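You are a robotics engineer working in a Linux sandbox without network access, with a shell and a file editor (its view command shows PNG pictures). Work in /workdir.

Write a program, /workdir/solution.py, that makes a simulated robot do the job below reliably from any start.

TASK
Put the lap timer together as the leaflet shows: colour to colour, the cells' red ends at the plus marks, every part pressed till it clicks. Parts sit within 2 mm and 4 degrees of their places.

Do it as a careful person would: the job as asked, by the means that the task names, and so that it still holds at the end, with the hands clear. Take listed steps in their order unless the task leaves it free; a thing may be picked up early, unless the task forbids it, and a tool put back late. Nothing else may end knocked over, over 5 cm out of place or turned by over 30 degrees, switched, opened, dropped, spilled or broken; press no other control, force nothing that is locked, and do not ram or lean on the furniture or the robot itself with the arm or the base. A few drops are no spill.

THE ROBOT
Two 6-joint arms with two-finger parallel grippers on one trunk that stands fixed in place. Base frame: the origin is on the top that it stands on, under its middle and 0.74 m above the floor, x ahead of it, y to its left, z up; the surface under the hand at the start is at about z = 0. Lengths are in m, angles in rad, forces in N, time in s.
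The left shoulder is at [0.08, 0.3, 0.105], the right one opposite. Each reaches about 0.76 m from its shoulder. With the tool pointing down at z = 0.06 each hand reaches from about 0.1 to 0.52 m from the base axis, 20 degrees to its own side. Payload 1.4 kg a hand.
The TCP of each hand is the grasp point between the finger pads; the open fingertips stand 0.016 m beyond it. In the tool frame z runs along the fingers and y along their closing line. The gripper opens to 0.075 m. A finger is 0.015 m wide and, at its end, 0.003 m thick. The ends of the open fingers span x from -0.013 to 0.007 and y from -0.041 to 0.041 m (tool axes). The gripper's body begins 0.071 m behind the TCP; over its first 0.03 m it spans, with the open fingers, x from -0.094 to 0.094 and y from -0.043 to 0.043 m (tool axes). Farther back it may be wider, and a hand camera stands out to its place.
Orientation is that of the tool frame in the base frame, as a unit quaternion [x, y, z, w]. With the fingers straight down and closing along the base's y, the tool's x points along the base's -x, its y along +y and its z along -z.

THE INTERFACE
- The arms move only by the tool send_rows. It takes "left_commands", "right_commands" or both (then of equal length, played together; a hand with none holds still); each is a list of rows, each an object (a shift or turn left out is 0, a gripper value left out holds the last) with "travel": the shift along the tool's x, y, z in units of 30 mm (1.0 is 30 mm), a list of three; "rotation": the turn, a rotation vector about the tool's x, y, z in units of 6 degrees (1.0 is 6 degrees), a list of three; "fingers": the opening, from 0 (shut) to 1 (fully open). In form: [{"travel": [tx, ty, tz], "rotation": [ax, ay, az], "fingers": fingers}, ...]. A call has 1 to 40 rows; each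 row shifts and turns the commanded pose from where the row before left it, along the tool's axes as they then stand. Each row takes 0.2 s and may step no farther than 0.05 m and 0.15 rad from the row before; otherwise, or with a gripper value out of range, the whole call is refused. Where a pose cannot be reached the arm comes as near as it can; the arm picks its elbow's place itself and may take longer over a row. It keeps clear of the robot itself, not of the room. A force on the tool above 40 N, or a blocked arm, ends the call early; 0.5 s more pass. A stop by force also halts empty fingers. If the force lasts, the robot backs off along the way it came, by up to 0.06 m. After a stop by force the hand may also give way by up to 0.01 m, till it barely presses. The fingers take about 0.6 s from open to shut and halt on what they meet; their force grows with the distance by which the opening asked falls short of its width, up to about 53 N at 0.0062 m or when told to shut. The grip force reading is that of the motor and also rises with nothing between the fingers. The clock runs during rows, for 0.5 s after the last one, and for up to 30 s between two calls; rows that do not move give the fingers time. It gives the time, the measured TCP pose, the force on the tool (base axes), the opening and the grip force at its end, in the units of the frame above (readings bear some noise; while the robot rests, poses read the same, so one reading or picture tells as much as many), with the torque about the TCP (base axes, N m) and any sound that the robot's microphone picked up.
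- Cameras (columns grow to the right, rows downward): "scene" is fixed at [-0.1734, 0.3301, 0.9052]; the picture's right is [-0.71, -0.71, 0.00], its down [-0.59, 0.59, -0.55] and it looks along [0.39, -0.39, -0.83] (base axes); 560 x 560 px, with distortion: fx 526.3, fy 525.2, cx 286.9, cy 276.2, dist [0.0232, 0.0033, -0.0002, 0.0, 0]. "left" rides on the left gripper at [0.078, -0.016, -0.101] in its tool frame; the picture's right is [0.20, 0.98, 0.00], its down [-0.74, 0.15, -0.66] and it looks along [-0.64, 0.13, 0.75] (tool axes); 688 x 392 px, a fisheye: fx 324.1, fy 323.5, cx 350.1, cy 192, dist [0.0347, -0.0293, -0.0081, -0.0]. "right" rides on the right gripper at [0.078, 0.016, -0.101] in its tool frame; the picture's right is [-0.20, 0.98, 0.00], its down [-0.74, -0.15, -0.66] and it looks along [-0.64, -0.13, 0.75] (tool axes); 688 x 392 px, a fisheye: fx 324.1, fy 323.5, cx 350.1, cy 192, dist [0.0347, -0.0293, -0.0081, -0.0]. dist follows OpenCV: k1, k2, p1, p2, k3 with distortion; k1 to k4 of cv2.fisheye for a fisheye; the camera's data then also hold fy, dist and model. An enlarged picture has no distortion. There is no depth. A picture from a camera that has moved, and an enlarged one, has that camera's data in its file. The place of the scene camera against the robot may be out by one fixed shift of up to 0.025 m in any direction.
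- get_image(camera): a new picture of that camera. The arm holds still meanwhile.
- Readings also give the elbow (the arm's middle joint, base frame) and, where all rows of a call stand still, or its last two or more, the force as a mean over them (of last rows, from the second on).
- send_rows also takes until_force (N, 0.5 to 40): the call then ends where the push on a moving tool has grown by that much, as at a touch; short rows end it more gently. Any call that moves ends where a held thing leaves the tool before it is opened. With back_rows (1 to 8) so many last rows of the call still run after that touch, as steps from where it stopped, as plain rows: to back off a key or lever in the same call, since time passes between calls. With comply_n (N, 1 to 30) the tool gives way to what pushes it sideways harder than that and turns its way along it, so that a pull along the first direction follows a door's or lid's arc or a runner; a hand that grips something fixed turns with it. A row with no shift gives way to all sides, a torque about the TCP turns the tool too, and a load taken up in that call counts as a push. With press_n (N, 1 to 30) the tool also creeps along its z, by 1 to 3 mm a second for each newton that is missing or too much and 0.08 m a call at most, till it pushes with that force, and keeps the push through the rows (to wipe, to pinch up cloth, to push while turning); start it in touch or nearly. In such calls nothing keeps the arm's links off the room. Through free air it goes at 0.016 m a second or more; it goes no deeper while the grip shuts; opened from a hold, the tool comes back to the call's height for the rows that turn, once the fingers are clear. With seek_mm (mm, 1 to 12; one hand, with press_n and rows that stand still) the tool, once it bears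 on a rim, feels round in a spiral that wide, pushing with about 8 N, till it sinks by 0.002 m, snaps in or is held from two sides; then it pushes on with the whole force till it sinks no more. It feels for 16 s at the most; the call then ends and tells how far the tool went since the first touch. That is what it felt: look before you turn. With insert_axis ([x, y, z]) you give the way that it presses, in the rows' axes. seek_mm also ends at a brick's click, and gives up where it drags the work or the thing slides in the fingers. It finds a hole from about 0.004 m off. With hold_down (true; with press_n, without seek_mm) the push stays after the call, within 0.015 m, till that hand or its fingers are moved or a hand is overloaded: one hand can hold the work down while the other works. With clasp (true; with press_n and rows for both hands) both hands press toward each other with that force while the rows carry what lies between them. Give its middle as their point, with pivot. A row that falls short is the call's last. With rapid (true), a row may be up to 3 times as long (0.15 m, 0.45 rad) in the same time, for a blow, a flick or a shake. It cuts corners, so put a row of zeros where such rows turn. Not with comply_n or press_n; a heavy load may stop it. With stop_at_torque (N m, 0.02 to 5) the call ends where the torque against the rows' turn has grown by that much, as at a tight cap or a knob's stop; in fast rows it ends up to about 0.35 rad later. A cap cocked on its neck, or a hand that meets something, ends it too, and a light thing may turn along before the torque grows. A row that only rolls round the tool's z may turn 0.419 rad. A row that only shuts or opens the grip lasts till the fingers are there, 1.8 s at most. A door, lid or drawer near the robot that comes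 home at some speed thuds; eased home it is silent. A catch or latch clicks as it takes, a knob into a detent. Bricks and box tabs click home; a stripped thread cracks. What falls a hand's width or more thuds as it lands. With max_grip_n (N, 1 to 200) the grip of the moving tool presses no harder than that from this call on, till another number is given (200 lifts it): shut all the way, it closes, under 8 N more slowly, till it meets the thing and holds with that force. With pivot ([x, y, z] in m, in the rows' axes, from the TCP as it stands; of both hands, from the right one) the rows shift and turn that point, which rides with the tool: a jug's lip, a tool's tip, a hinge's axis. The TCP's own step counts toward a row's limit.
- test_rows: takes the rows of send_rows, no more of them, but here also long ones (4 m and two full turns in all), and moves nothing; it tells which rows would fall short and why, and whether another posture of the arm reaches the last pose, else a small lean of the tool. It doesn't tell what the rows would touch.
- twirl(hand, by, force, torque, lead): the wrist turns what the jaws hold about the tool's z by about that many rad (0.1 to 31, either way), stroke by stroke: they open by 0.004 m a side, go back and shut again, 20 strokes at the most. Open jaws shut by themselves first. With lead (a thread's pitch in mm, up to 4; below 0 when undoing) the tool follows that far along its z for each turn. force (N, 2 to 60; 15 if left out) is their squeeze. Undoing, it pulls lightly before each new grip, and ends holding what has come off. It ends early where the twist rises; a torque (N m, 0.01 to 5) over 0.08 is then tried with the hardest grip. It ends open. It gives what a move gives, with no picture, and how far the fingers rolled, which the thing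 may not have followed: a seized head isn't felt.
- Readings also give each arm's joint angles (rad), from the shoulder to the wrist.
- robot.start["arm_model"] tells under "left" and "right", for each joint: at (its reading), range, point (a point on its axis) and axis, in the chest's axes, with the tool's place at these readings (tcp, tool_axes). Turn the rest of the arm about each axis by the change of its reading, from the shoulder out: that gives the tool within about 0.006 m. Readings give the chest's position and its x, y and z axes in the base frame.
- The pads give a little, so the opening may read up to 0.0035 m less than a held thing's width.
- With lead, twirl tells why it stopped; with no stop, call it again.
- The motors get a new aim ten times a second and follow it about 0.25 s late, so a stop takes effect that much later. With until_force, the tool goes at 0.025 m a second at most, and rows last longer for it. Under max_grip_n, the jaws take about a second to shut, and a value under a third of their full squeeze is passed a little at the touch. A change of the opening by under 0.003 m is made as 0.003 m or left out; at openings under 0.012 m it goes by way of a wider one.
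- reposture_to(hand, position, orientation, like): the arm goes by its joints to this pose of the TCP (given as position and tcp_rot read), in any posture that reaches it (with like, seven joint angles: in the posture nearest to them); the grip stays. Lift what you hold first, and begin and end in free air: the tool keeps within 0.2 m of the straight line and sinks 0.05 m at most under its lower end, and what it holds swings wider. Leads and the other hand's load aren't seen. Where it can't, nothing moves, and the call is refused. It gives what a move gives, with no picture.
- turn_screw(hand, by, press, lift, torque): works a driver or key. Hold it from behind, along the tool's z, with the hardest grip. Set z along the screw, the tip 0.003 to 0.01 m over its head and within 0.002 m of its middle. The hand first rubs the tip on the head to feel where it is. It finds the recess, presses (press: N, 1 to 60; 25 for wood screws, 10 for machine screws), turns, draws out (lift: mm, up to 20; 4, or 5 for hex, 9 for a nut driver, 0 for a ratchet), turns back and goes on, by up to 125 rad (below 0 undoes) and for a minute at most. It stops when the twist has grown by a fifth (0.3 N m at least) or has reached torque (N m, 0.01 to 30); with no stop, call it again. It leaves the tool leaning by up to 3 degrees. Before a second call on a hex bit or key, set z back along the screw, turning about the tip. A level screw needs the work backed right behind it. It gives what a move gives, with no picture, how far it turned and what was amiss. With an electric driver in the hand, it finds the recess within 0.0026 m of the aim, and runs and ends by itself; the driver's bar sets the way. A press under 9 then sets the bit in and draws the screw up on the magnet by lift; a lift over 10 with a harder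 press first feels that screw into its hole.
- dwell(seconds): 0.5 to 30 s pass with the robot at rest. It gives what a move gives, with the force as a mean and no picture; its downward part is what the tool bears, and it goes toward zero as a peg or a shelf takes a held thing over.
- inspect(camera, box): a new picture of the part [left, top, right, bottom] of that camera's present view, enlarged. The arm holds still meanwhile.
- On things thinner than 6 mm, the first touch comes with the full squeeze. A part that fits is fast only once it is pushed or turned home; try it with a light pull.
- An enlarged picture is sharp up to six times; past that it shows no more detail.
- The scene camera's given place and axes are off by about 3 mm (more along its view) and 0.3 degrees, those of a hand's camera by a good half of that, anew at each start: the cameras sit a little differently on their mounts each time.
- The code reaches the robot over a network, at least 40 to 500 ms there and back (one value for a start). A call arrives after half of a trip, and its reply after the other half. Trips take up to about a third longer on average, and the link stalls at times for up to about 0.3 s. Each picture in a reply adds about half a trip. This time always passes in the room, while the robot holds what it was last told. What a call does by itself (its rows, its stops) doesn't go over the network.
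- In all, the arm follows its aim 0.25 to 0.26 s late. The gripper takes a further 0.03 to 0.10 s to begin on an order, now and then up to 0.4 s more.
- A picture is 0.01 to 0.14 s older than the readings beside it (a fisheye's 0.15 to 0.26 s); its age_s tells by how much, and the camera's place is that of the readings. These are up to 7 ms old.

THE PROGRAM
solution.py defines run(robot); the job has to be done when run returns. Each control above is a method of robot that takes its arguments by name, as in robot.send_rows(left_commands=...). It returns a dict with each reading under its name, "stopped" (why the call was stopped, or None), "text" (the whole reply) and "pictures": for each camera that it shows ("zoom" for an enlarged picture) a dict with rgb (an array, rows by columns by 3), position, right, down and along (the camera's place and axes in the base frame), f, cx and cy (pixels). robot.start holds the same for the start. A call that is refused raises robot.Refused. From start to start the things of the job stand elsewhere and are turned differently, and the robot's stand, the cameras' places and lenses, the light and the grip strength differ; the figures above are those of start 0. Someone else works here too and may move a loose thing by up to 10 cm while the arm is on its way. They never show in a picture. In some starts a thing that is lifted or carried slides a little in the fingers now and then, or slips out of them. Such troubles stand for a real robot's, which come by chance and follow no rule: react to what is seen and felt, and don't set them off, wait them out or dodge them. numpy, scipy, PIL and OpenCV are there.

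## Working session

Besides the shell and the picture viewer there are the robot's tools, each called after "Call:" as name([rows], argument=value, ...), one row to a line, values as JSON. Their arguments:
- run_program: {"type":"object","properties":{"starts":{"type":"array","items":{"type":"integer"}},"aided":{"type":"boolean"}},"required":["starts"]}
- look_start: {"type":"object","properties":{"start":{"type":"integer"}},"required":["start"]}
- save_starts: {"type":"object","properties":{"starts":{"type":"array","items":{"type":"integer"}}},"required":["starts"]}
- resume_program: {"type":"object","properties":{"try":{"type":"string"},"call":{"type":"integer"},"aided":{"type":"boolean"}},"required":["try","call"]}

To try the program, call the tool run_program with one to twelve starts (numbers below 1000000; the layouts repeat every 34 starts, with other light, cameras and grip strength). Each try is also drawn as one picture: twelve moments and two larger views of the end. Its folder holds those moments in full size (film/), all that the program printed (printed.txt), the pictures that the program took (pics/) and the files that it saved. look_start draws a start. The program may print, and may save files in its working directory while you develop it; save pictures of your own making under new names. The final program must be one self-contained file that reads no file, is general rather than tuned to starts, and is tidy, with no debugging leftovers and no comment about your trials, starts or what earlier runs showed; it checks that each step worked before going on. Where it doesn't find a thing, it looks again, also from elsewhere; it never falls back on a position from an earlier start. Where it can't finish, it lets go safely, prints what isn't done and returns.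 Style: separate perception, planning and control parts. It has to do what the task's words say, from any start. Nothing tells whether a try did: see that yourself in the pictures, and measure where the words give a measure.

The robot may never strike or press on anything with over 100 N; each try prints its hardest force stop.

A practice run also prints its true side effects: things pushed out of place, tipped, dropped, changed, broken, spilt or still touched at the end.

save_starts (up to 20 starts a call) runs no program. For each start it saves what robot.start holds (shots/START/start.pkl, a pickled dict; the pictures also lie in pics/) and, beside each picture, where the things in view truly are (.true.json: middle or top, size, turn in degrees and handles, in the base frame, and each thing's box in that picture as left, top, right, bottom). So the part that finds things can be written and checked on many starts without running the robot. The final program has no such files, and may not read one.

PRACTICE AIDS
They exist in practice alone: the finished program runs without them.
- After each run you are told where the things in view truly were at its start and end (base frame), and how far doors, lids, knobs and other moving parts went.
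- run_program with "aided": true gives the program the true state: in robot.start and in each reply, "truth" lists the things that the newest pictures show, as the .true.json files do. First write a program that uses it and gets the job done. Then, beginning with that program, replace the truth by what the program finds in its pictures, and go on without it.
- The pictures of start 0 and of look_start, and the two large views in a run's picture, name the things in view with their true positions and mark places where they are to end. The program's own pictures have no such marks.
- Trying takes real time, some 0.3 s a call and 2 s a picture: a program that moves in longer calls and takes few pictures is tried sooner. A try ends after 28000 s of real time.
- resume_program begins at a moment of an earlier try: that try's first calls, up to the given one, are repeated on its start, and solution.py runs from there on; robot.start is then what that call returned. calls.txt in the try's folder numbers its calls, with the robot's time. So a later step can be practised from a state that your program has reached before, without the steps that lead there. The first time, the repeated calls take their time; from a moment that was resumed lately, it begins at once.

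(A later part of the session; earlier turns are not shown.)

```bash
cd /workdir && cat src/c_arms.py src/d_vision.py
```

```text
# ======================================================================================
# The robot's own build
# ======================================================================================

MIRROR = {"left": -1, "right": 1}
UPPER_ARM, FOREARM, WRIST, FOREARM_BEND = 0.264, 0.2522, 0.0739, -0.2403
SHOULDER, WRIST_TO_TCP = np.array([0.02, 0, 0.105]), np.array([0.044, 0, 0.1664])
LOWEST = np.array([-2.583, -1.536, 0.035, -1.536, 0.035, -2.059])
HIGHEST = np.array([3.019, 2.059, 3.054, 1.536, 3.107, 2.059])
RESTING = np.array([0, -0.85, 1.97, 1.1, np.pi / 2, 0])
FULL_OPENING = 0.075


def foot_of(side):
    return np.array([0.06, -0.3 * MIRROR[side], 0])


def chain(side, joints):
    """In the axes of the arm's foot: shoulder, elbow, forearm's end and wrist, and the tool's pose."""
    q = np.moveaxis(joints, -1, 0)
    mirror, swing = MIRROR[side], spins(2, MIRROR[side] * q[0])
    slopes = np.stack([q[1], q[1] + q[2] + FOREARM_BEND, q[1] + q[2] + q[3]], -1)
    steps = np.stack([np.sin(slopes), 0 * slopes, np.cos(slopes)], -1) * [[UPPER_ARM], [FOREARM], [WRIST]]
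    knuckles = SHOULDER + np.concatenate([0 * steps[..., :1, :], np.cumsum(steps, -2)], -2)
    knuckles = knuckles @ np.swapaxes(swing[..., :3, :3], -1, -2)
    tool = swing @ spins(1, slopes[..., 2]) @ spins(0, mirror * (q[4] - np.pi / 2)) @ spins(2, mirror * q[5])
    tool[..., :3, 3] = knuckles[..., 3, :] + tool[..., :3, :3] @ WRIST_TO_TCP
    return knuckles, tool


def unchain(side, tools):
    """The joint angles for tool poses given in the axes of the arm's foot; NaN where out of reach."""
    wrist = carry(tools, -WRIST_TO_TCP)
    swing = np.arctan2(wrist[..., 1], wrist[..., 0])
    local = spins(2, -swing) @ tools
    slope = np.arctan2(local[..., 0, 2], local[..., 2, 2]) % (2 * np.pi)
    out = np.hypot(wrist[..., 0], wrist[..., 1]) - SHOULDER[0] - WRIST * np.sin(slope)
    up = wrist[..., 2] - SHOULDER[2] - WRIST * np.cos(slope)
    cosine = (out ** 2 + up ** 2 - UPPER_ARM ** 2 - FOREARM ** 2) / (2 * UPPER_ARM * FOREARM)
    bend = np.where(np.abs(cosine) < 1, np.arccos(np.clip(cosine, -1, 1)), np.nan)
    lift = np.arctan2(out, up) - np.arctan2(FOREARM * np.sin(bend), UPPER_ARM + FOREARM * cosine)
    mirror, elbow = MIRROR[side], bend - FOREARM_BEND
    return np.stack([mirror * swing, lift, elbow, slope - lift - elbow,
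                     np.pi / 2 - mirror * np.arcsin(np.clip(local[..., 1, 2], -1, 1)),
                     mirror * np.arctan2(local[..., 1, 0], local[..., 1, 1])], -1)


class Build:
    """An arm as it truly stands: the pose of its foot, and by how much its joints' readings are off."""

    def __init__(self, side, foot, offsets):
        self.side, self.foot, self.offsets = side, foot, offsets

    def joints(self, tools):
        return unchain(self.side, inverse(self.foot) @ tools)

    def tool(self, joints):
        return self.foot @ chain(self.side, joints)[1]

    def knuckles(self, joints):
        return carry(self.foot, chain(self.side, joints)[0])

    def true_pose(self, reading):
        return self.tool(unchain(self.side, shift(-foot_of(self.side)) @ reading) + self.offsets)

    def reading(self, tools):
        return shift(foot_of(self.side)) @ chain(self.side, self.joints(tools) - self.offsets)[1]

    def slack(self, joints):
        """How far the joints are from the ends of their ranges, from a straight elbow and from a wrist
        right over the shoulder; negative when out of reach."""
        low, high = LOWEST + np.maximum(self.offsets, 0), HIGHEST + np.minimum(self.offsets, 0)
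        room = np.minimum(joints - low, high - joints)
        room[..., 2] -= 0.3
        wrist = chain(self.side, joints * [0, 1, 1, 1, 1, 1])[0][..., 3, :]
        return np.nan_to_num(np.minimum(room.min(-1), 5 * (wrist[..., 0] - 0.045)), nan=-1.0)


@functools.cache
def gripper_shape(opening):
    """The fingers as their own camera sees them."""
    half = opening / MM / 2
    outline = [(7.3, 16.3, 3.3), (-3.3, 16.3, 3.3), (8.5, -8, 8.5), (-25, -8, 8.5)]
    root = [(8.5, -8, 8.5), (-25, -8, 8.5), (10, -56, 26), (-70, -56, 26)]
    solids = [Solid("any", [(x, side * (half + k * thick), z) for x, z, thick in piece for k in (0, 1)], traced=False)
              for side in (-1, 1) for piece in (outline, root)]
    reach = max(43, half + 26)
    return Shape(solids + [block("any", (-96, 10), (-reach, reach), (-90, -54), traced=False)])


def bar(start, end, radius):
    """A shape and its pose that stand for a round bar between two points."""
    axis = end - start
    return (Shape([rod("any", radius / MM, (-radius / MM, (length(axis) + radius) / MM), traced=False)]),
            pose_of(frame_from(axis, X + 0.3 * Y), start))


def arm_bars(build, joints):
    """The arm's links and its hand as bars: start, end and radius."""
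    shoulder, elbow, forearm_end, wrist = build.knuckles(joints)
    hand = [((-44, 0, -166), (-44, 0, -90), 45), ((0, 0, -112), (92, 16 * MIRROR[build.side], -112), 22),
            ((-44, -35, -72), (-44, 35, -72), 58), ((-10, -40, -20), (-10, 40, -20), 38)]
    return ([(foot_of(build.side), shoulder, 0.046), (shoulder, elbow, 0.045), (elbow, forearm_end, 0.05),
             (forearm_end, wrist, 0.055)]
            + [(*carry(build.tool(joints), np.array([a, b]) * MM), radius * MM) for a, b, radius in hand])


POST = [(0 * Z, 0.06 * Z, 0.04), (0.06 * Z, np.array([-0.13, 0, 0.47]), 0.025)]
STANDS = [(Shape([rod("any", 48, (0, 36), traced=False), rod("any", 36, (36, 80), traced=False)]), np.eye(4))]
STANDS += [(Shape([block("any", (-37, 37), (-102, 102), (0, 4), traced=False)]), shift(foot_of(side)))
           for side in MIRROR]


# ======================================================================================
# Perception: pictures, and the fitting of shapes to them
# ======================================================================================

TABLE_TINT = np.array([1.0, 0.815, 0.59], np.float32)


def likeness(hsv, colour):
    """How well (0 to 1) HSV values agree with a colour, given as an index or an array of them."""
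    h, s, v = np.moveaxis(hsv, -1, 0)
    margins = []
    for table in (COLOUR_TABLE, GLARE_TABLE):
        hue, spread, low_s, high_s, low_v, high_v = np.moveaxis(table[colour], -1, 0)
        off_hue = np.abs((h - hue + 180) % 360 - 180) * np.where(low_s > 0, 1, np.clip((s - 0.12) / 0.18, 0, 1))
        margins.append(np.minimum.reduce([(spread - off_hue) / 8, (s - low_s) / 0.14, (high_s - s) / 0.14,
                                          (v - low_v) / 0.08, (high_v - v) / 0.2]))
    return np.clip(0.5 + np.maximum(*margins), 0, 1)


def table_tone(rgb):
    """The usual colour of the table's wood in a picture, or None if little of it shows."""
    pixels = np.ascontiguousarray(rgb[::4, ::4], np.float32)
    h, s, v = np.moveaxis(cv2.cvtColor(pixels, cv2.COLOR_RGB2HSV), -1, 0)
    wood = (h > 20) & (h < 48) & (s > 0.22) & (s < 0.62) & (v > 0.15) & (v < 0.98)
    return np.median(pixels[wood], axis=0) if wood.mean() > 0.03 else None


def camera_pose(picture):
    axes = np.array([picture["right"], picture["down"], picture["along"]], float).T
    return pose_of(Rotation.from_matrix(axes).as_matrix(), picture["position"])


class View:
    """An undistorted picture, the pose of its camera and the things known to stand in the way."""

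    def __init__(self, picture, camera, tints, blockers):
        """`tints` lists how the wood looked to this camera so far; the picture's colours are set right by them."""
        rgb = picture["rgb"].astype(np.float32) / 255
        tone = table_tone(rgb)
        if tone is not None:
            tints.append(tone / tone[0])
        level = np.percentile(rgb[::4, ::4], 92) + 0.05 if tone is None else tone[0]
        self.rgb = rgb * (0.7 / level * TABLE_TINT / np.median(tints or [TABLE_TINT], axis=0)).astype(np.float32)
        self.given = camera_pose(picture)
        self.f, self.centre = picture["f"], np.array([picture["cx"], picture["cy"]])
        self.size = np.array(self.rgb.shape[1::-1])
        self.camera, self.blockers = camera, list(blockers)
        self._blurred = {}

    @property
    def eye(self):
        return self.camera[:3, 3]

    def blurred(self, sigma):
        if sigma not in self._blurred:
            self._blurred[sigma] = cv2.GaussianBlur(self.rgb, (0, 0), sigma)
        return self._blurred[sigma]

    def hsv(self):
        if "hsv" not in self._blurred:
            self._blurred["hsv"] = cv2.cvtColor(self.blurred(1.0), cv2.COLOR_RGB2HSV)
        return self._blurred["hsv"]

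    def mask(self, colour):
        return likeness(self.hsv(), COLOUR_INDEX[colour])

    def project(self, points):
        local = (np.asarray(points) - self.eye) @ self.camera[:3, :3]
        return local[..., :2] / np.maximum(local[..., 2:], 1e-3) * self.f + self.centre

    def rays(self, pixels):
        flat = (np.asarray(pixels, float) - self.centre) / self.f
        return unit(np.concatenate([flat, np.ones_like(flat[..., :1])], -1) @ self.camera[:3, :3].T)

    def on_level(self, pixels, height):
        rays = self.rays(pixels)
        return self.eye + rays * ((height - self.eye[2]) / np.minimum(rays[..., 2:], -1e-3))

    def shows(self, pixels, margin=0):
        return np.all((pixels >= margin) & (pixels <= self.size - 1 - margin), axis=-1)

    def sample(self, image, pixels):
        """An image's values at pixels; naught outside the picture."""
        columns, rows = np.moveaxis(np.clip(pixels + 0.5, 0, self.size - 1).astype(int), -1, 0)
        return (image[rows, columns].T * self.shows(pixels).T).T

    def scale(self, points):
        """Pixels per metre at points."""
        return self.f / np.maximum((points - self.eye) @ self.camera[:3, 2], 0.02)

    def first_hit(self, things, rays):
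        """Depth, thing number, solid number and colour of what each ray meets first."""
        depth = np.full(len(rays), np.inf)
        thing, solid, colour = (np.full(len(rays), value) for value in (-1, -1, ANY))
        for number, (shape, pose) in enumerate(things):
            d, s = shape.cast(carry(inverse(pose), self.eye), rays @ pose[:3, :3])
            closer = d < depth
            if closer.any():
                depth[closer], thing[closer], solid[closer] = d[closer], number, s[closer]
                colour[closer] = shape.tints(pose, self.eye, rays[closer], d[closer], s[closer])
        return depth, thing, solid, colour

    def cover(self, things, margin=0):
        """The pixels that these things take up, widened by so many pixels."""
        covered = np.zeros(self.size[::-1], np.uint8)
        for shape, pose in things:
            for solid in shape.solids:
                points = carry(pose, solid.points)
                if ((points - self.eye) @ self.camera[:3, 2]).max() > 0.03:
                    outline = cv2.convexHull(np.clip(self.project(points), -2e4, 2e4).astype(np.int32))
                    cv2.fillConvexPoly(covered, outline, 1)
        return cv2.dilate(covered, np.ones((2 * int(margin) + 1,) * 2, np.uint8)) > 0


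class Outline:
    """The edges of a shape that a view should show, with the colours expected on both sides."""

    def __init__(self, view, shape, pose, others=(), count=260):
        self.view = view
        scale = view.scale(carry(pose, shape.middle))
        spacing = max(3.0, 14 * min(shape.radius * scale, 450) / count) / scale
        points, tangents, owner, crease = shape.contour(carry(inverse(pose), view.eye), spacing)
        self.points, self.tangents, self.spacing = points, tangents, spacing
        pixels, normals = self.place(pose)
        framed = view.shows(pixels, 4)
        self.keep(framed)
        pixels, normals, owner, crease = pixels[framed], normals[framed], owner[framed], crease[framed]
        things = [(shape, pose), *others, *view.blockers]
        distance = np.linalg.norm(carry(pose, self.points) - view.eye, axis=1)
        bevel = np.array([s.bevel for s in shape.solids])[owner]
        step = (np.maximum(1.5, (0.25 * MM + 0.45 * bevel) * view.f / distance))[:, None] * normals
        hits = view.first_hit(things, view.rays(np.vstack([pixels - step, pixels + step])))
        depth, thing, solid, colours = (column.reshape(2, -1) for column in hits)
        own = (thing == 0) & (solid == owner)
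        covered = (~own & (depth < distance - 1.5 * MM - 6 * np.linalg.norm(step, axis=1) * distance / view.f)).any(0)
        contrast = (SHADED[colours[0]] != SHADED[colours[1]]) | (thing < 0).any(0)
        distinct = np.where(crease, own.all(0), own.any(0) & contrast)
        self.colours, self.crease, self.owner = colours.T, crease, owner
        self.keep(distinct & ~covered, "colours", "crease", "owner")

    def keep(self, chosen, *more):
        for name in ("points", "tangents", *more):
            setattr(self, name, getattr(self, name)[chosen])

    def place(self, pose):
        pixels = self.view.project(carry(pose, self.points))
        ahead = unit(self.view.project(carry(pose, self.points + 0.1 * MM * self.tangents)) - pixels)
        return pixels, ahead[:, ::-1] * (1, -1)

    def response(self, pixels, normals, offsets, stride):
        """How much the picture looks like the expected edge at these offsets along the normals."""
        image = self.view.blurred(0.8 * stride)
        spots = pixels[:, None] + offsets[None, :, None] * normals[:, None]
        sideways = 1.5 * stride * normals[:, None, ::-1] * (1, -1)
        profile = sum(cv2.remap(image, (spots + k * sideways).astype(np.float32), None, cv2.INTER_LINEAR,
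                                borderMode=cv2.BORDER_REPLICATE) for k in (-1, 0, 1)) / 3
        hsv = cv2.cvtColor(profile, cv2.COLOR_RGB2HSV)
        tone = np.sqrt(profile + 0.02)
        slope = tone[:, 4:-2] - tone[:, 2:-4]
        slope = np.linalg.norm(slope - 0.6 * slope.mean(2, keepdims=True), axis=2)
        first, second = (likeness(hsv, self.colours[:, k, None]) for k in (0, 1))
        agree = (0.05 + first[:, :-6]) * (0.05 + second[:, 6:])
        change = np.maximum(first[:, :-6] - first[:, 6:], second[:, 6:] - second[:, :-6])
        vague = self.crease | (COLOUR_TABLE[self.colours, 5] - COLOUR_TABLE[self.colours, 4] > 2.9).all(1)
        gate = agree * np.where(vague[:, None], 0.7, 0.25 + 0.75 * np.clip(change, 0, 1))
        return slope, gate

    def match(self, pose, reach):
        """For each edge point: the pixel of the best edge within reach, its normal and a weight."""
        pixels, normals = self.place(pose)
        stride = 1 if reach <= 10 else 2 if reach <= 24 else 4
        half = int(np.ceil(reach / stride)) + 1
        offsets = np.arange(-half - 3, half + 4) * float(stride)
        slope, gate = self.response(pixels, normals, offsets, stride)
        offsets = offsets[3:-3]
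        peak = np.zeros(slope.shape, bool)
        peak[:, 1:-1] = (slope[:, 1:-1] >= slope[:, :-2]) & (slope[:, 1:-1] > slope[:, 2:])
        merit = np.where(peak, gate * slope / (slope + 0.03), 0)
        best = np.clip(np.argmax(merit * np.exp(-0.7 * (offsets / reach) ** 2), axis=1), 1, len(offsets) - 2)
        rows = np.arange(len(best))
        before, at, after = (slope[rows, best + k] for k in (-1, 0, 1))
        fine = np.clip(0.5 * (before - after) / np.minimum(before - 2 * at + after, -1e-6), -0.5, 0.5)
        found = pixels + (offsets[best] + fine * stride)[:, None] * normals
        return found, normals, np.clip(merit[rows, best] / 0.4, 0, 1) ** 2

    def equations(self, pose, found, normals):
        """Misfits in pixels, and how they change with a twist of the pose."""
        view = self.view
        arms = self.points @ pose[:3, :3].T
        local = (arms + pose[:3, 3] - view.eye) @ view.camera[:3, :3]
        flat = local[:, :2] / local[:, 2:]
        gradient = np.column_stack([normals, -np.sum(normals * flat, 1)]) * (view.f / local[:, 2:])
        gradient = gradient @ view.camera[:3, :3].T
        misfit = np.sum(normals * (found - flat * view.f - view.centre), 1)
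        return misfit, np.hstack([gradient, np.cross(arms, gradient)])


def stiffness(shifts, turns, axes=np.eye(3), about=np.zeros(3)):
    """Information matrix of a belief that is uncertain by these mm and degrees along the axes.

    The shifts hold for the point that lies `about` from the origin of the pose."""
    to_point = np.eye(6)
    to_point[:3, 3:] = np.cross(np.eye(3), about).T
    spread = np.r_[np.broadcast_to(shifts, 3) * MM, np.broadcast_to(turns, 3) * DEG]
    root = (np.kron(np.eye(2), axes.T) / spread[:, None]) @ to_point
    return root.T @ root


class Fit:
    """A shape's pose, refined on the edges of one or more views from a guess and a prior belief."""

    def __init__(self, views, shape, guess, belief, reach=12, prior=None, others=(), count=260):
        prior = guess if prior is None else prior
        self.pose, self.quality, self.count, self.extent = guess, 0.0, 0, 0.0
        self.information, self.outlines = np.zeros((6, 6)), []
        reaches = [reach]
        while reaches[-1] > 3.1:
            reaches.append(max(3.0, reaches[-1] * 0.6))
        for stage, reach in enumerate(reaches + [3.0]):
            if stage % 2 == 0:
                self.outlines = [o for o in (Outline(v, shape, self.pose, others, count) for v in views)
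                                 if len(o.points) > 5]
            if not self.outlines:
                return
            matches = [o.match(self.pose, reach) for o in self.outlines]
            trust = np.concatenate([m[2] * np.where(o.crease, 0.4, 1) for o, m in zip(self.outlines, matches)])
            for _ in range(3):
                parts = [o.equations(self.pose, *m[:2]) for o, m in zip(self.outlines, matches)]
                misfit, jacobian = (np.concatenate(column) for column in zip(*parts))
                noise = max(1.0, reach / 3)
                weight = trust / (1 + (misfit / noise) ** 2) ** 2 / (2.5 * noise) ** 2
                self.information = jacobian.T @ (weight[:, None] * jacobian)
                pull = jacobian.T @ (weight * misfit) - belief @ difference(self.pose, prior)
                self.pose = nudged(self.pose, np.linalg.solve(self.information + belief, pull))
        self.misfit, self.trust = misfit, trust
        rim = ~np.concatenate([o.crease for o in self.outlines])
        self.count = int(rim.sum())
        self.extent = sum(o.spacing * np.sum(~o.crease) for o in self.outlines)
        self.quality = float(np.sum((np.sqrt(trust) / (1 + (misfit / 2) ** 4))[rim]) / max(self.count, 1))
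        self.covariance = np.linalg.inv(self.information + belief)


VIVID = ("red", "orange", "yellow", "green", "blue", "purple")


def slide_onto(view, shape, pose, reach, others=(), choices=2):
    """Poses, shifted across the line of sight by up to `reach` pixels, at which the colours agree best."""
    outline = Outline(view, shape, pose, others, count=400)
    if len(outline.points) < 10:
        return [pose]
    pixels, normals = outline.place(pose)
    cell, span = 4, int(reach / 4) + 1
    score = np.zeros((2 * span + 1, 2 * span + 1), np.float32)
    for colour in VIVID:
        side = (SHADED[outline.colours] == SHADED[COLOUR_INDEX[colour]]) @ np.array([-1, 1])
        if np.count_nonzero(side) < 3:
            continue
        mask = cv2.GaussianBlur(cv2.resize(view.mask(colour), None, fx=1 / cell, fy=1 / cell,
                                           interpolation=cv2.INTER_AREA), (0, 0), 1.2)
        template = np.zeros(mask.shape, np.float32)
        for sign, distance in ((1, 3), (-1, -9)):
            spots = ((pixels + side[:, None] * distance * normals)[side != 0] / cell).astype(int)
            np.add.at(template, tuple(np.clip(spots, 0, np.array(mask.shape[::-1]) - 1).T[::-1]), sign)
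        score += cv2.matchTemplate(np.pad(mask, span), template, cv2.TM_CCORR)
    offsets = (np.indices(score.shape)[::-1] - span) * cell
    score *= np.exp(-0.3 * np.sum(offsets ** 2, 0) / reach ** 2)
    middle = carry(pose, outline.points.mean(0))
    poses = []
    for _ in range(choices):
        row, column = np.unravel_index(score.argmax(), score.shape)
        if score[row, column] <= 0:
            break
        poses.append(shift(view.camera[:3, :2] @ offsets[:, row, column] / view.scale(middle)) @ pose)
        score[max(row - 5, 0):row + 6, max(column - 5, 0):column + 6] = 0
    return poses or [pose]
```

```bash
cd /workdir && cat src/e_finding.py src/f_calibration.py src/g_bench.py
```

```text
# ======================================================================================
# Perception: finding things in pictures
# ======================================================================================

def blobs(view, colour, hidden):
    """Middles (pixels) and areas (square mm) of the patches of one colour, the largest first."""
    _, _, boxes, middles = cv2.connectedComponentsWithStats(((view.mask(colour) > 0.6) & ~hidden).astype(np.uint8))
    spots = view.on_level(middles[1:], 0.015)
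    areas = boxes[1:, 4] * ((spots - view.eye) @ view.camera[:3, 2] / view.f / MM) ** 2
    return [(middles[1 + i], areas[i]) for i in np.argsort(-areas) if boxes[1 + i, 4] > 8]


def find_marked(view, shape, others):
    """The base or the lid, known by its row of four coloured marks; a Fit or None."""
    marks = {s.colour: s.points.mean(0) for s in shape.solids if s.colour in SOCKET_X and s.points[0, 1] > 0}
    hidden = view.cover([*others, *view.blockers])
    seen = {colour: np.reshape([view.on_level(pixel, mark[2]) for pixel, area in blobs(view, colour, hidden)
                                if 40 < area < 1600][:12], (-1, 3)) for colour, mark in marks.items()}
    guesses = []
    for a, b in itertools.combinations(marks, 2):
        for p, q in itertools.product(seen[a], seen[b]):
            if abs(length(q - p) / length(marks[b] - marks[a]) - 1) < 0.2:
                pose = flat_pose(0, 0, heading(q - p))
                pose[:3, 3] = (p + q) / 2 - carry(pose, (marks[a] + marks[b]) / 2)
                misses = [np.linalg.norm(seen[c] - carry(pose, marks[c]), axis=1).min(initial=1) for c in marks]
                guesses.append((np.exp(-(np.array(misses) / 0.012) ** 2).sum(), pose))
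    guesses.sort(key=lambda guess: -guess[0])
    tried = []
    for _, pose in guesses:
        if len(tried) < 5 and all(length(difference(pose, other) * [1, 1, 1, 0, 0, 0.1]) > 0.008 for other in tried):
            tried.append(pose)
            fit = Fit([view], shape, pose, stiffness(15, 5), 0.012 * view.scale(pose[:3, 3]), others=others, count=600)
            if fit.quality > 0.6 and fit.count > 120 and agreement(view, shape, fit.pose, others)[0] > 0.6:
                return fit
    return None


def agreement(view, shape, pose, others):
    """How well the picture has a shape's colours where it shows, the area of that (square mm), and its share."""
    pixels = view.project(carry(pose, shape.points))
    low, high = np.clip([pixels.min(0), pixels.max(0)], -view.size, 2 * view.size)
    grid = np.stack(np.meshgrid(*np.linspace(low, high, 44).T), -1).reshape(-1, 2)
    rays = view.rays(grid)
    whole = np.isfinite(view.first_hit([(shape, pose)], rays)[0])
    grid, rays = grid[whole & view.shows(grid)], rays[whole & view.shows(grid)]
    _, thing, _, colours = view.first_hit([(shape, pose), *others, *view.blockers], rays)
    telling = (thing == 0) & (colours != ANY)
    likes = likeness(view.sample(view.hsv(), grid[telling]), colours[telling])
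    area = np.prod((high - low) / 43) / (view.scale(carry(pose, shape.middle)) * MM) ** 2
    return likes.sum() / max(len(likes), 1), area * len(likes), np.sum(thing == 0) / max(whole.sum(), 1)


def find_leaflet(views, others):
    """The leaflet, known by its pale printed sheet with wood before its foot; a pose or None."""
    def on_sheet(xs, heights):
        return [(x, -96.5 + 0.5 * s, 2 + 0.866 * s) for x in xs for s in heights]

    along = np.linspace(-195, 195, 9)
    probes = (on_sheet(along, (15, 70, 140, 210, 270)), on_sheet((-235, 235), (40, 100, 160, 220, 280)),
              [(x, -112, 0) for x in np.linspace(-220, 220, 14)])
    grid = itertools.product(np.arange(0.4, 0.9, 0.012), np.arange(-0.5, 0.5, 0.015), np.arange(-114, -65, 6) * DEG)
    x, y, angle = np.array(list(grid)).T
    poses = spins(2, angle)
    poses[:, 0, 3], poses[:, 1, 3] = x, y
    scores = np.zeros(len(poses))
    for view in views:
        free, wood = ~view.cover([*others, *view.blockers]), view.mask("wood")
        pale = np.minimum(view.mask("white"), 1 - wood)
        grain = np.abs(view.blurred(0.8) - view.blurred(2.4)).mean(2) * cv2.erode(1 - wood, np.ones((5, 5))) * free
        printed = np.minimum(cv2.GaussianBlur(pale, (0, 0), 2), cv2.GaussianBlur(grain, (0, 0), 8) / 0.01)
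        for points, mask in zip(probes, (2 * (printed - 0.5), 0.5 * (0.5 - printed), wood - 0.6)):
            pixels = view.project(carry(poses, np.array(points) * MM))
            scores += view.sample(mask * free, pixels).mean(1)
    fit = Fit(views, LEAFLET, poses[scores.argmax()], stiffness((20, 20, 3), (1, 1, 5)), 20, others=others)
    return fit.pose if scores.max() > 0.5 and fit.quality > 0.25 else None


class RidgeMap:
    """A plan of the table that shows where there are sharp edges in the wood, as a mean over many views."""

    CELL = 2 * MM
    SPOTS = np.stack(np.meshgrid(np.arange(-0.1, 0.7, CELL), np.arange(-0.8, 0.8, CELL), 0.005, indexing="ij"), -1)[:, :, 0]

    def __init__(self):
        self.sums, self.counts = np.zeros((2, *self.SPOTS.shape[:2]), np.float32)

    def add(self, view, things):
        scale = view.scale(view.on_level(view.size / 2, 0)) * MM
        light = np.log(view.rgb.mean(2) + 0.03)
        fine, coarse = (cv2.GaussianBlur(light, (0, 0), max(width, width * scale / 1.6)) for width in (0.75, 2))
        h, s, v = np.moveaxis(view.hsv(), -1, 0)
        wood = (h > 18) & (h < 48) & (s > 0.2) & (s < 0.72) & (v > 0.12) & ~view.cover(things + view.blockers, 3)
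        wood = cv2.erode(wood.astype(np.uint8), np.ones((2 * int(3 * scale) + 1,) * 2))
        pixels = view.project(self.SPOTS)
        seen = view.sample(wood, pixels) * (view.scale(self.SPOTS) > 1 / MM)
        self.sums += seen * view.sample(np.minimum(cv2.dilate(np.abs(fine - coarse), np.ones((3, 3))) / 0.06, 1), pixels)
        self.counts += seen

    def find(self, shape):
        """The pose of a wooden slab with pegs, or None."""
        plan = (self.sums - 0.25 * self.counts) / np.maximum(self.counts, 1)
        half, reach = shape.solids[0].points.max(0)[:2], int(shape.radius / self.CELL) + 8
        spots = (np.indices((2 * reach + 1,) * 2).transpose(1, 2, 0) - reach) * self.CELL
        pegs, padded = np.array([solid.profile[:2] for solid in shape.solids[1:]]), np.pad(plan, reach)
        best, pose = 0.25, None
        for angle in np.arange(0, 180, 2) * DEG:
            local = spots @ turn(angle * Z)[:2, :2]
            off_rim = np.abs((np.abs(local) - half).max(-1))
            edges = np.exp(-(np.minimum(off_rim, np.linalg.norm(local[:, :, None] - pegs, axis=-1).min(-1)) / 0.002) ** 2)
            plain = np.abs(off_rim - 0.009) < 0.003
            template = (edges / edges.sum() - plain / plain.sum()).astype(np.float32)
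            _, score, _, spot = cv2.minMaxLoc(cv2.matchTemplate(padded, template, cv2.TM_CCORR))
            if score > best:
                best, pose = score, flat_pose(*self.SPOTS[spot[::-1]][:2], angle)
        print("   slab", round(best, 2), pose is not None and (pose[:2, 3], heading(pose[:3, 0]) / DEG))
        return pose


def poses_by_colour(view, kind, pixel, hidden):
    """Poses in which a part that lies near this pixel would show its colours as they are there, the best first."""
    shape, inner, outer = kind.shape, 21, 42
    cell = shape.radius * view.scale(view.on_level(pixel, 0.01)) / 18
    warp = np.column_stack([np.eye(2) * cell, pixel - outer * cell])

    def patch(image):
        return cv2.warpAffine(image, warp, (2 * outer + 1,) * 2, flags=cv2.INTER_LINEAR | cv2.WARP_INVERSE_MAP)

    hsv = cv2.cvtColor(patch(view.blurred(max(1.0, round(cell / 2.5)))), cv2.COLOR_RGB2HSV)
    free = patch((~hidden).astype(np.float32))
    maps = {colour: (likeness(hsv, colour) - 0.45) * free
            for colour in {GREY, *shape.colours, *SHADED[shape.colours]} - {STEEL, ANY}}
    rays = view.rays(pixel + cell * (np.indices((2 * inner + 1,) * 2)[::-1].reshape(2, -1).T - inner))
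    found = []
    for rest in kind.rests:
        for pose in spins(2, evenly(1 if kind.round and abs(rest[2, 2]) > 0.9 else 24)) @ rest:
            height = carry(pose, shape.middle)[2]
            pose[:2, 3] += view.on_level(pixel, height)[:2]
            colours = view.first_hit([(shape, pose)], rays)[3].reshape(2 * inner + 1, -1)
            score = sum(cv2.matchTemplate(fitting, (colours == colour).astype(np.float32), cv2.TM_CCORR)
                        for colour, fitting in maps.items() if colour in colours)
            _, best, _, spot = cv2.minMaxLoc(score)
            moved = view.on_level(pixel + cell * (np.array(spot) + inner - outer), height) - view.on_level(pixel, height)
            found.append((best, shift(moved) @ pose))
    return [pose for best, pose in sorted(found, key=lambda entry: -entry[0]) if best > 0]


class Sighting:
    """A part fitted to a view, with measures of how well it accounts for what is seen."""

    def __init__(self, view, kind, guess, others, belief=None, reach=0.005):
        middle = guess[:3, :3] @ kind.shape.middle
        belief = stiffness((12, 12, 3), (4, 4, 15), about=middle) if belief is None else belief
        scale = view.scale(guess[:3, 3] + middle)
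        self.kind, self.view = kind, view
        self.fit = Fit([view], kind.shape, guess, belief, max(5.0, reach * scale), others=others,
                       count=600 if kind is LID else 260)
        self.pose = self.fit.pose
        self.fill, area, self.share = agreement(view, kind.shape, self.pose, others)
        self.merit = (self.fill - 0.45) * area + 6 * (self.fit.quality - 0.45) * self.fit.extent / MM
        self.good = self.fit.quality > 0.58 and self.fill > 0.68 and self.share > 0.4 and self.fit.count > 15


def recognise(view, kinds, pixel, others):
    """Sightings of the ways in which a part of these kinds may lie at a pixel."""
    hidden = view.cover(others + view.blockers)
    return [Sighting(view, kind, guess, others) for kind in kinds
            for guess in poses_by_colour(view, kind, pixel, hidden)[:5]]


def best_of(sightings):
    best = max(sightings, key=lambda sighting: sighting.merit, default=None)
    return best if best and best.good else None


def find_parts(view, kinds, others, wanted):
    """Sightings of parts of these kinds where `wanted` (a test on points) holds, and the spots of
    their colours that remain unexplained."""
    found, others, riddles = [], list(others), []
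    claimed = view.cover(others + view.blockers, 0.004 * view.scale(view.on_level(view.size / 2, 0)))
    patches = [(area, colour, pixel) for colour in sorted({key for kind in kinds for key in kind.keys})
               for pixel, area in blobs(view, colour, claimed)
               if 50 < area < 2000 and wanted(view.on_level(pixel, 0.012))]
    for _, colour, pixel in sorted(patches, key=lambda patch: (patch[1] not in VIVID, -patch[0]))[:20]:
        if not view.sample(view.cover([(s.kind.shape, s.pose) for s in found], 2), pixel):
            sighting = best_of(recognise(view, [kind for kind in SMALL_KINDS if colour in kind.keys], pixel, others))
            if sighting and sighting.share > 0.65:
                found.append(sighting)
                others.append((sighting.kind.shape, sighting.pose))
            elif colour in VIVID:
                riddles.append(view.on_level(pixel, 0.012))
    return found, riddles


# ======================================================================================
# Perception: where the arms and the cameras truly are
# ======================================================================================

def tool_reading(reply, side):
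    return pose_of(Rotation.from_quat(reply[f"{side}_tcp_rot"]).as_matrix(), reply[f"{side}_position"])


class Rig:
    """The errors of the arms' readings and of the cameras' places, learnt from sightings of the timer's base."""

    ARM_SPREAD = np.r_[np.array([0.7, 0.7, 0.7, 4, 1.5, 2.5]) * DEG, [4 * MM] * 3, [0.5 * DEG] * 2,
                       [1.5 * MM] * 3, [0.25 * DEG] * 3]
    SPREAD = np.r_[ARM_SPREAD, ARM_SPREAD, 1, 1, 10]

    def __init__(self, start):
        self.homes = {side: tool_reading(start, side) for side in MIRROR}
        self.given_mounts = {side: inverse(self.homes[side]) @ camera_pose(start["pictures"][side]) for side in MIRROR}
        self.builds, self.mounts, self.sightings = {}, {}, []
        self.adopt(np.zeros(len(self.SPREAD)))

    def adopt(self, values):
        self.values = values
        for side, own in zip(MIRROR, values[:34].reshape(2, -1)):
            build = Build(side, pose_of(turn([*own[9:11], 0]), foot_of(side)), own[:6])
            build.foot[:3, 3] += (self.homes[side] - build.true_pose(self.homes[side]))[:3, 3] + own[6:9]
            self.builds[side], self.mounts[side] = build, nudged(self.given_mounts[side], own[11:])
        self.base = flat_pose(*values[34:])

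    def camera(self, name, given):
        """The true pose of a camera whose pose is given as this."""
        if name == "scene":
            return given
        return self.builds[name].true_pose(given @ inverse(self.given_mounts[name])) @ self.mounts[name]

    def learn(self, name, view, fit):
        """Take in one more sighting of the base, and explain all of them anew."""
        lever = fit.pose[:3, 3] - view.eye
        wobble = stiffness(0.6, 0.2, about=-0.6 * lever)
        weight = np.linalg.cholesky(np.linalg.inv(fit.covariance + np.linalg.inv(wobble))).T
        if not self.sightings:
            self.values[34:] = *fit.pose[:2, 3], heading(fit.pose[:3, 0])
        self.sightings.append((name, view.given, inverse(view.camera) @ fit.pose, weight))
        found = least_squares(self.misfits, self.values / self.SPREAD, loss="soft_l1", f_scale=2.5, max_nfev=12)
        self.adopt(found.x * self.SPREAD)

    def misfits(self, scaled):
        self.adopt(scaled * self.SPREAD)
        return np.concatenate([scaled] + [weight @ difference(self.camera(name, given) @ seen, self.base)
                                          for name, given, seen, weight in self.sightings])

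    def sighted(self, name):
        return sum(sighting[0] == name for sighting in self.sightings)


# ======================================================================================
# What is known of the work table
# ======================================================================================

class Bench:
    """The table's corners, what has been seen of it, and the poses of the base, the parts and the other things."""

    SPOTS = np.stack(np.meshgrid(np.arange(-0.3, 1, 0.01), np.arange(-1, 1, 0.01), 0, indexing="ij"), -1)[:, :, 0]

    def __init__(self):
        self.steps = leaflet_steps()
        self.parts = [part for step in self.steps for part in step]
        self.table = np.array([[-0.05, -0.42], [0.49, 0.42]])  # at first just the room that the hands start in
        self.wood = np.zeros(self.SPOTS.shape[:2], bool)
        self.doubt = np.ones(self.SPOTS.shape[:2], np.float32)  # how likely a missing part is to lie there
        self.base = None
        self.fixtures = {}

    def things(self, *left_out):
        """Shapes and poses of all that stands on the table, but for the parts or shapes named."""
        things = [(part.kind.shape, part.pose) for part in self.parts
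                  if part.pose is not None and part.state != "held" and part not in left_out]
        return things + [(shape, pose) for shape, pose in [(BASE, self.base), *self.fixtures.items()]
                         if pose is not None and shape not in left_out]

    def on_table(self, points, margin=0.0):
        return np.all((points[..., :2] > self.table[0] + margin) & (points[..., :2] < self.table[1] - margin), -1)

    def measure_table(self, view):
        """Widen the table to the wood that a view shows."""
        self.wood |= view.sample((view.mask("wood") > 0.5) & ~view.cover(view.blockers), view.project(self.SPOTS))
        solid = cv2.morphologyEx(self.wood.astype(np.uint8), cv2.MORPH_OPEN, np.ones((5, 5)))
        count, labels, boxes, _ = cv2.connectedComponentsWithStats(cv2.dilate(solid, np.ones((3, 3))))
        if count > 1:
            spots = self.SPOTS[(labels == 1 + boxes[1:, 4].argmax()) & (solid > 0), :2]
            for axis in (0, 1):
                lines, counts = np.unique(spots[:, axis], return_counts=True)
                ends = lines[counts >= min(12, counts.max())][[0, -1]] + (0.01, -0.01)
                self.table[:, axis] = np.sort([*self.table[:, axis], *ends])[[0, -1]]

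    def note_seen(self, view):
        """Lower the doubt where a view shows the table sharply, and well away from whatever is in its way."""
        clear = ~view.cover(view.blockers + [entry for entry in self.fixtures.items() if entry[0] is LEAFLET],
                            0.03 * view.f)
        pixels = view.project(self.SPOTS)
        self.doubt[view.sample(clear, pixels) & view.shows(pixels, 30) & (view.scale(self.SPOTS) > 1 / MM)] *= 0.15

    def suspect(self, point, radius, weight):
        self.doubt += weight * np.exp(-np.sum((self.SPOTS - point)[..., :2] ** 2, -1) / radius ** 2)

    def most_doubtful(self, tried):
        """The point of the table within reach around which a missing part is most likely to lie."""
        reach = np.min([np.linalg.norm(self.SPOTS - foot_of(side), axis=-1) for side in MIRROR], axis=0)
        doubt = self.doubt * (self.on_table(self.SPOTS, 0.02) & (reach < 0.62))
        doubt *= Terrain(self.things() + STANDS, self.table).height(self.SPOTS, 8) < 0.035
        gain = cv2.GaussianBlur(doubt, (0, 0), 6) * np.sqrt(doubt)
        for point in tried:
            gain *= 1 - 0.8 * np.exp(-np.sum((self.SPOTS - point) ** 2, -1) / 0.07 ** 2)
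        return self.SPOTS.reshape(-1, 3)[gain.argmax()]

    def missing(self):
        return [part for part in self.parts if part.pose is None]
```

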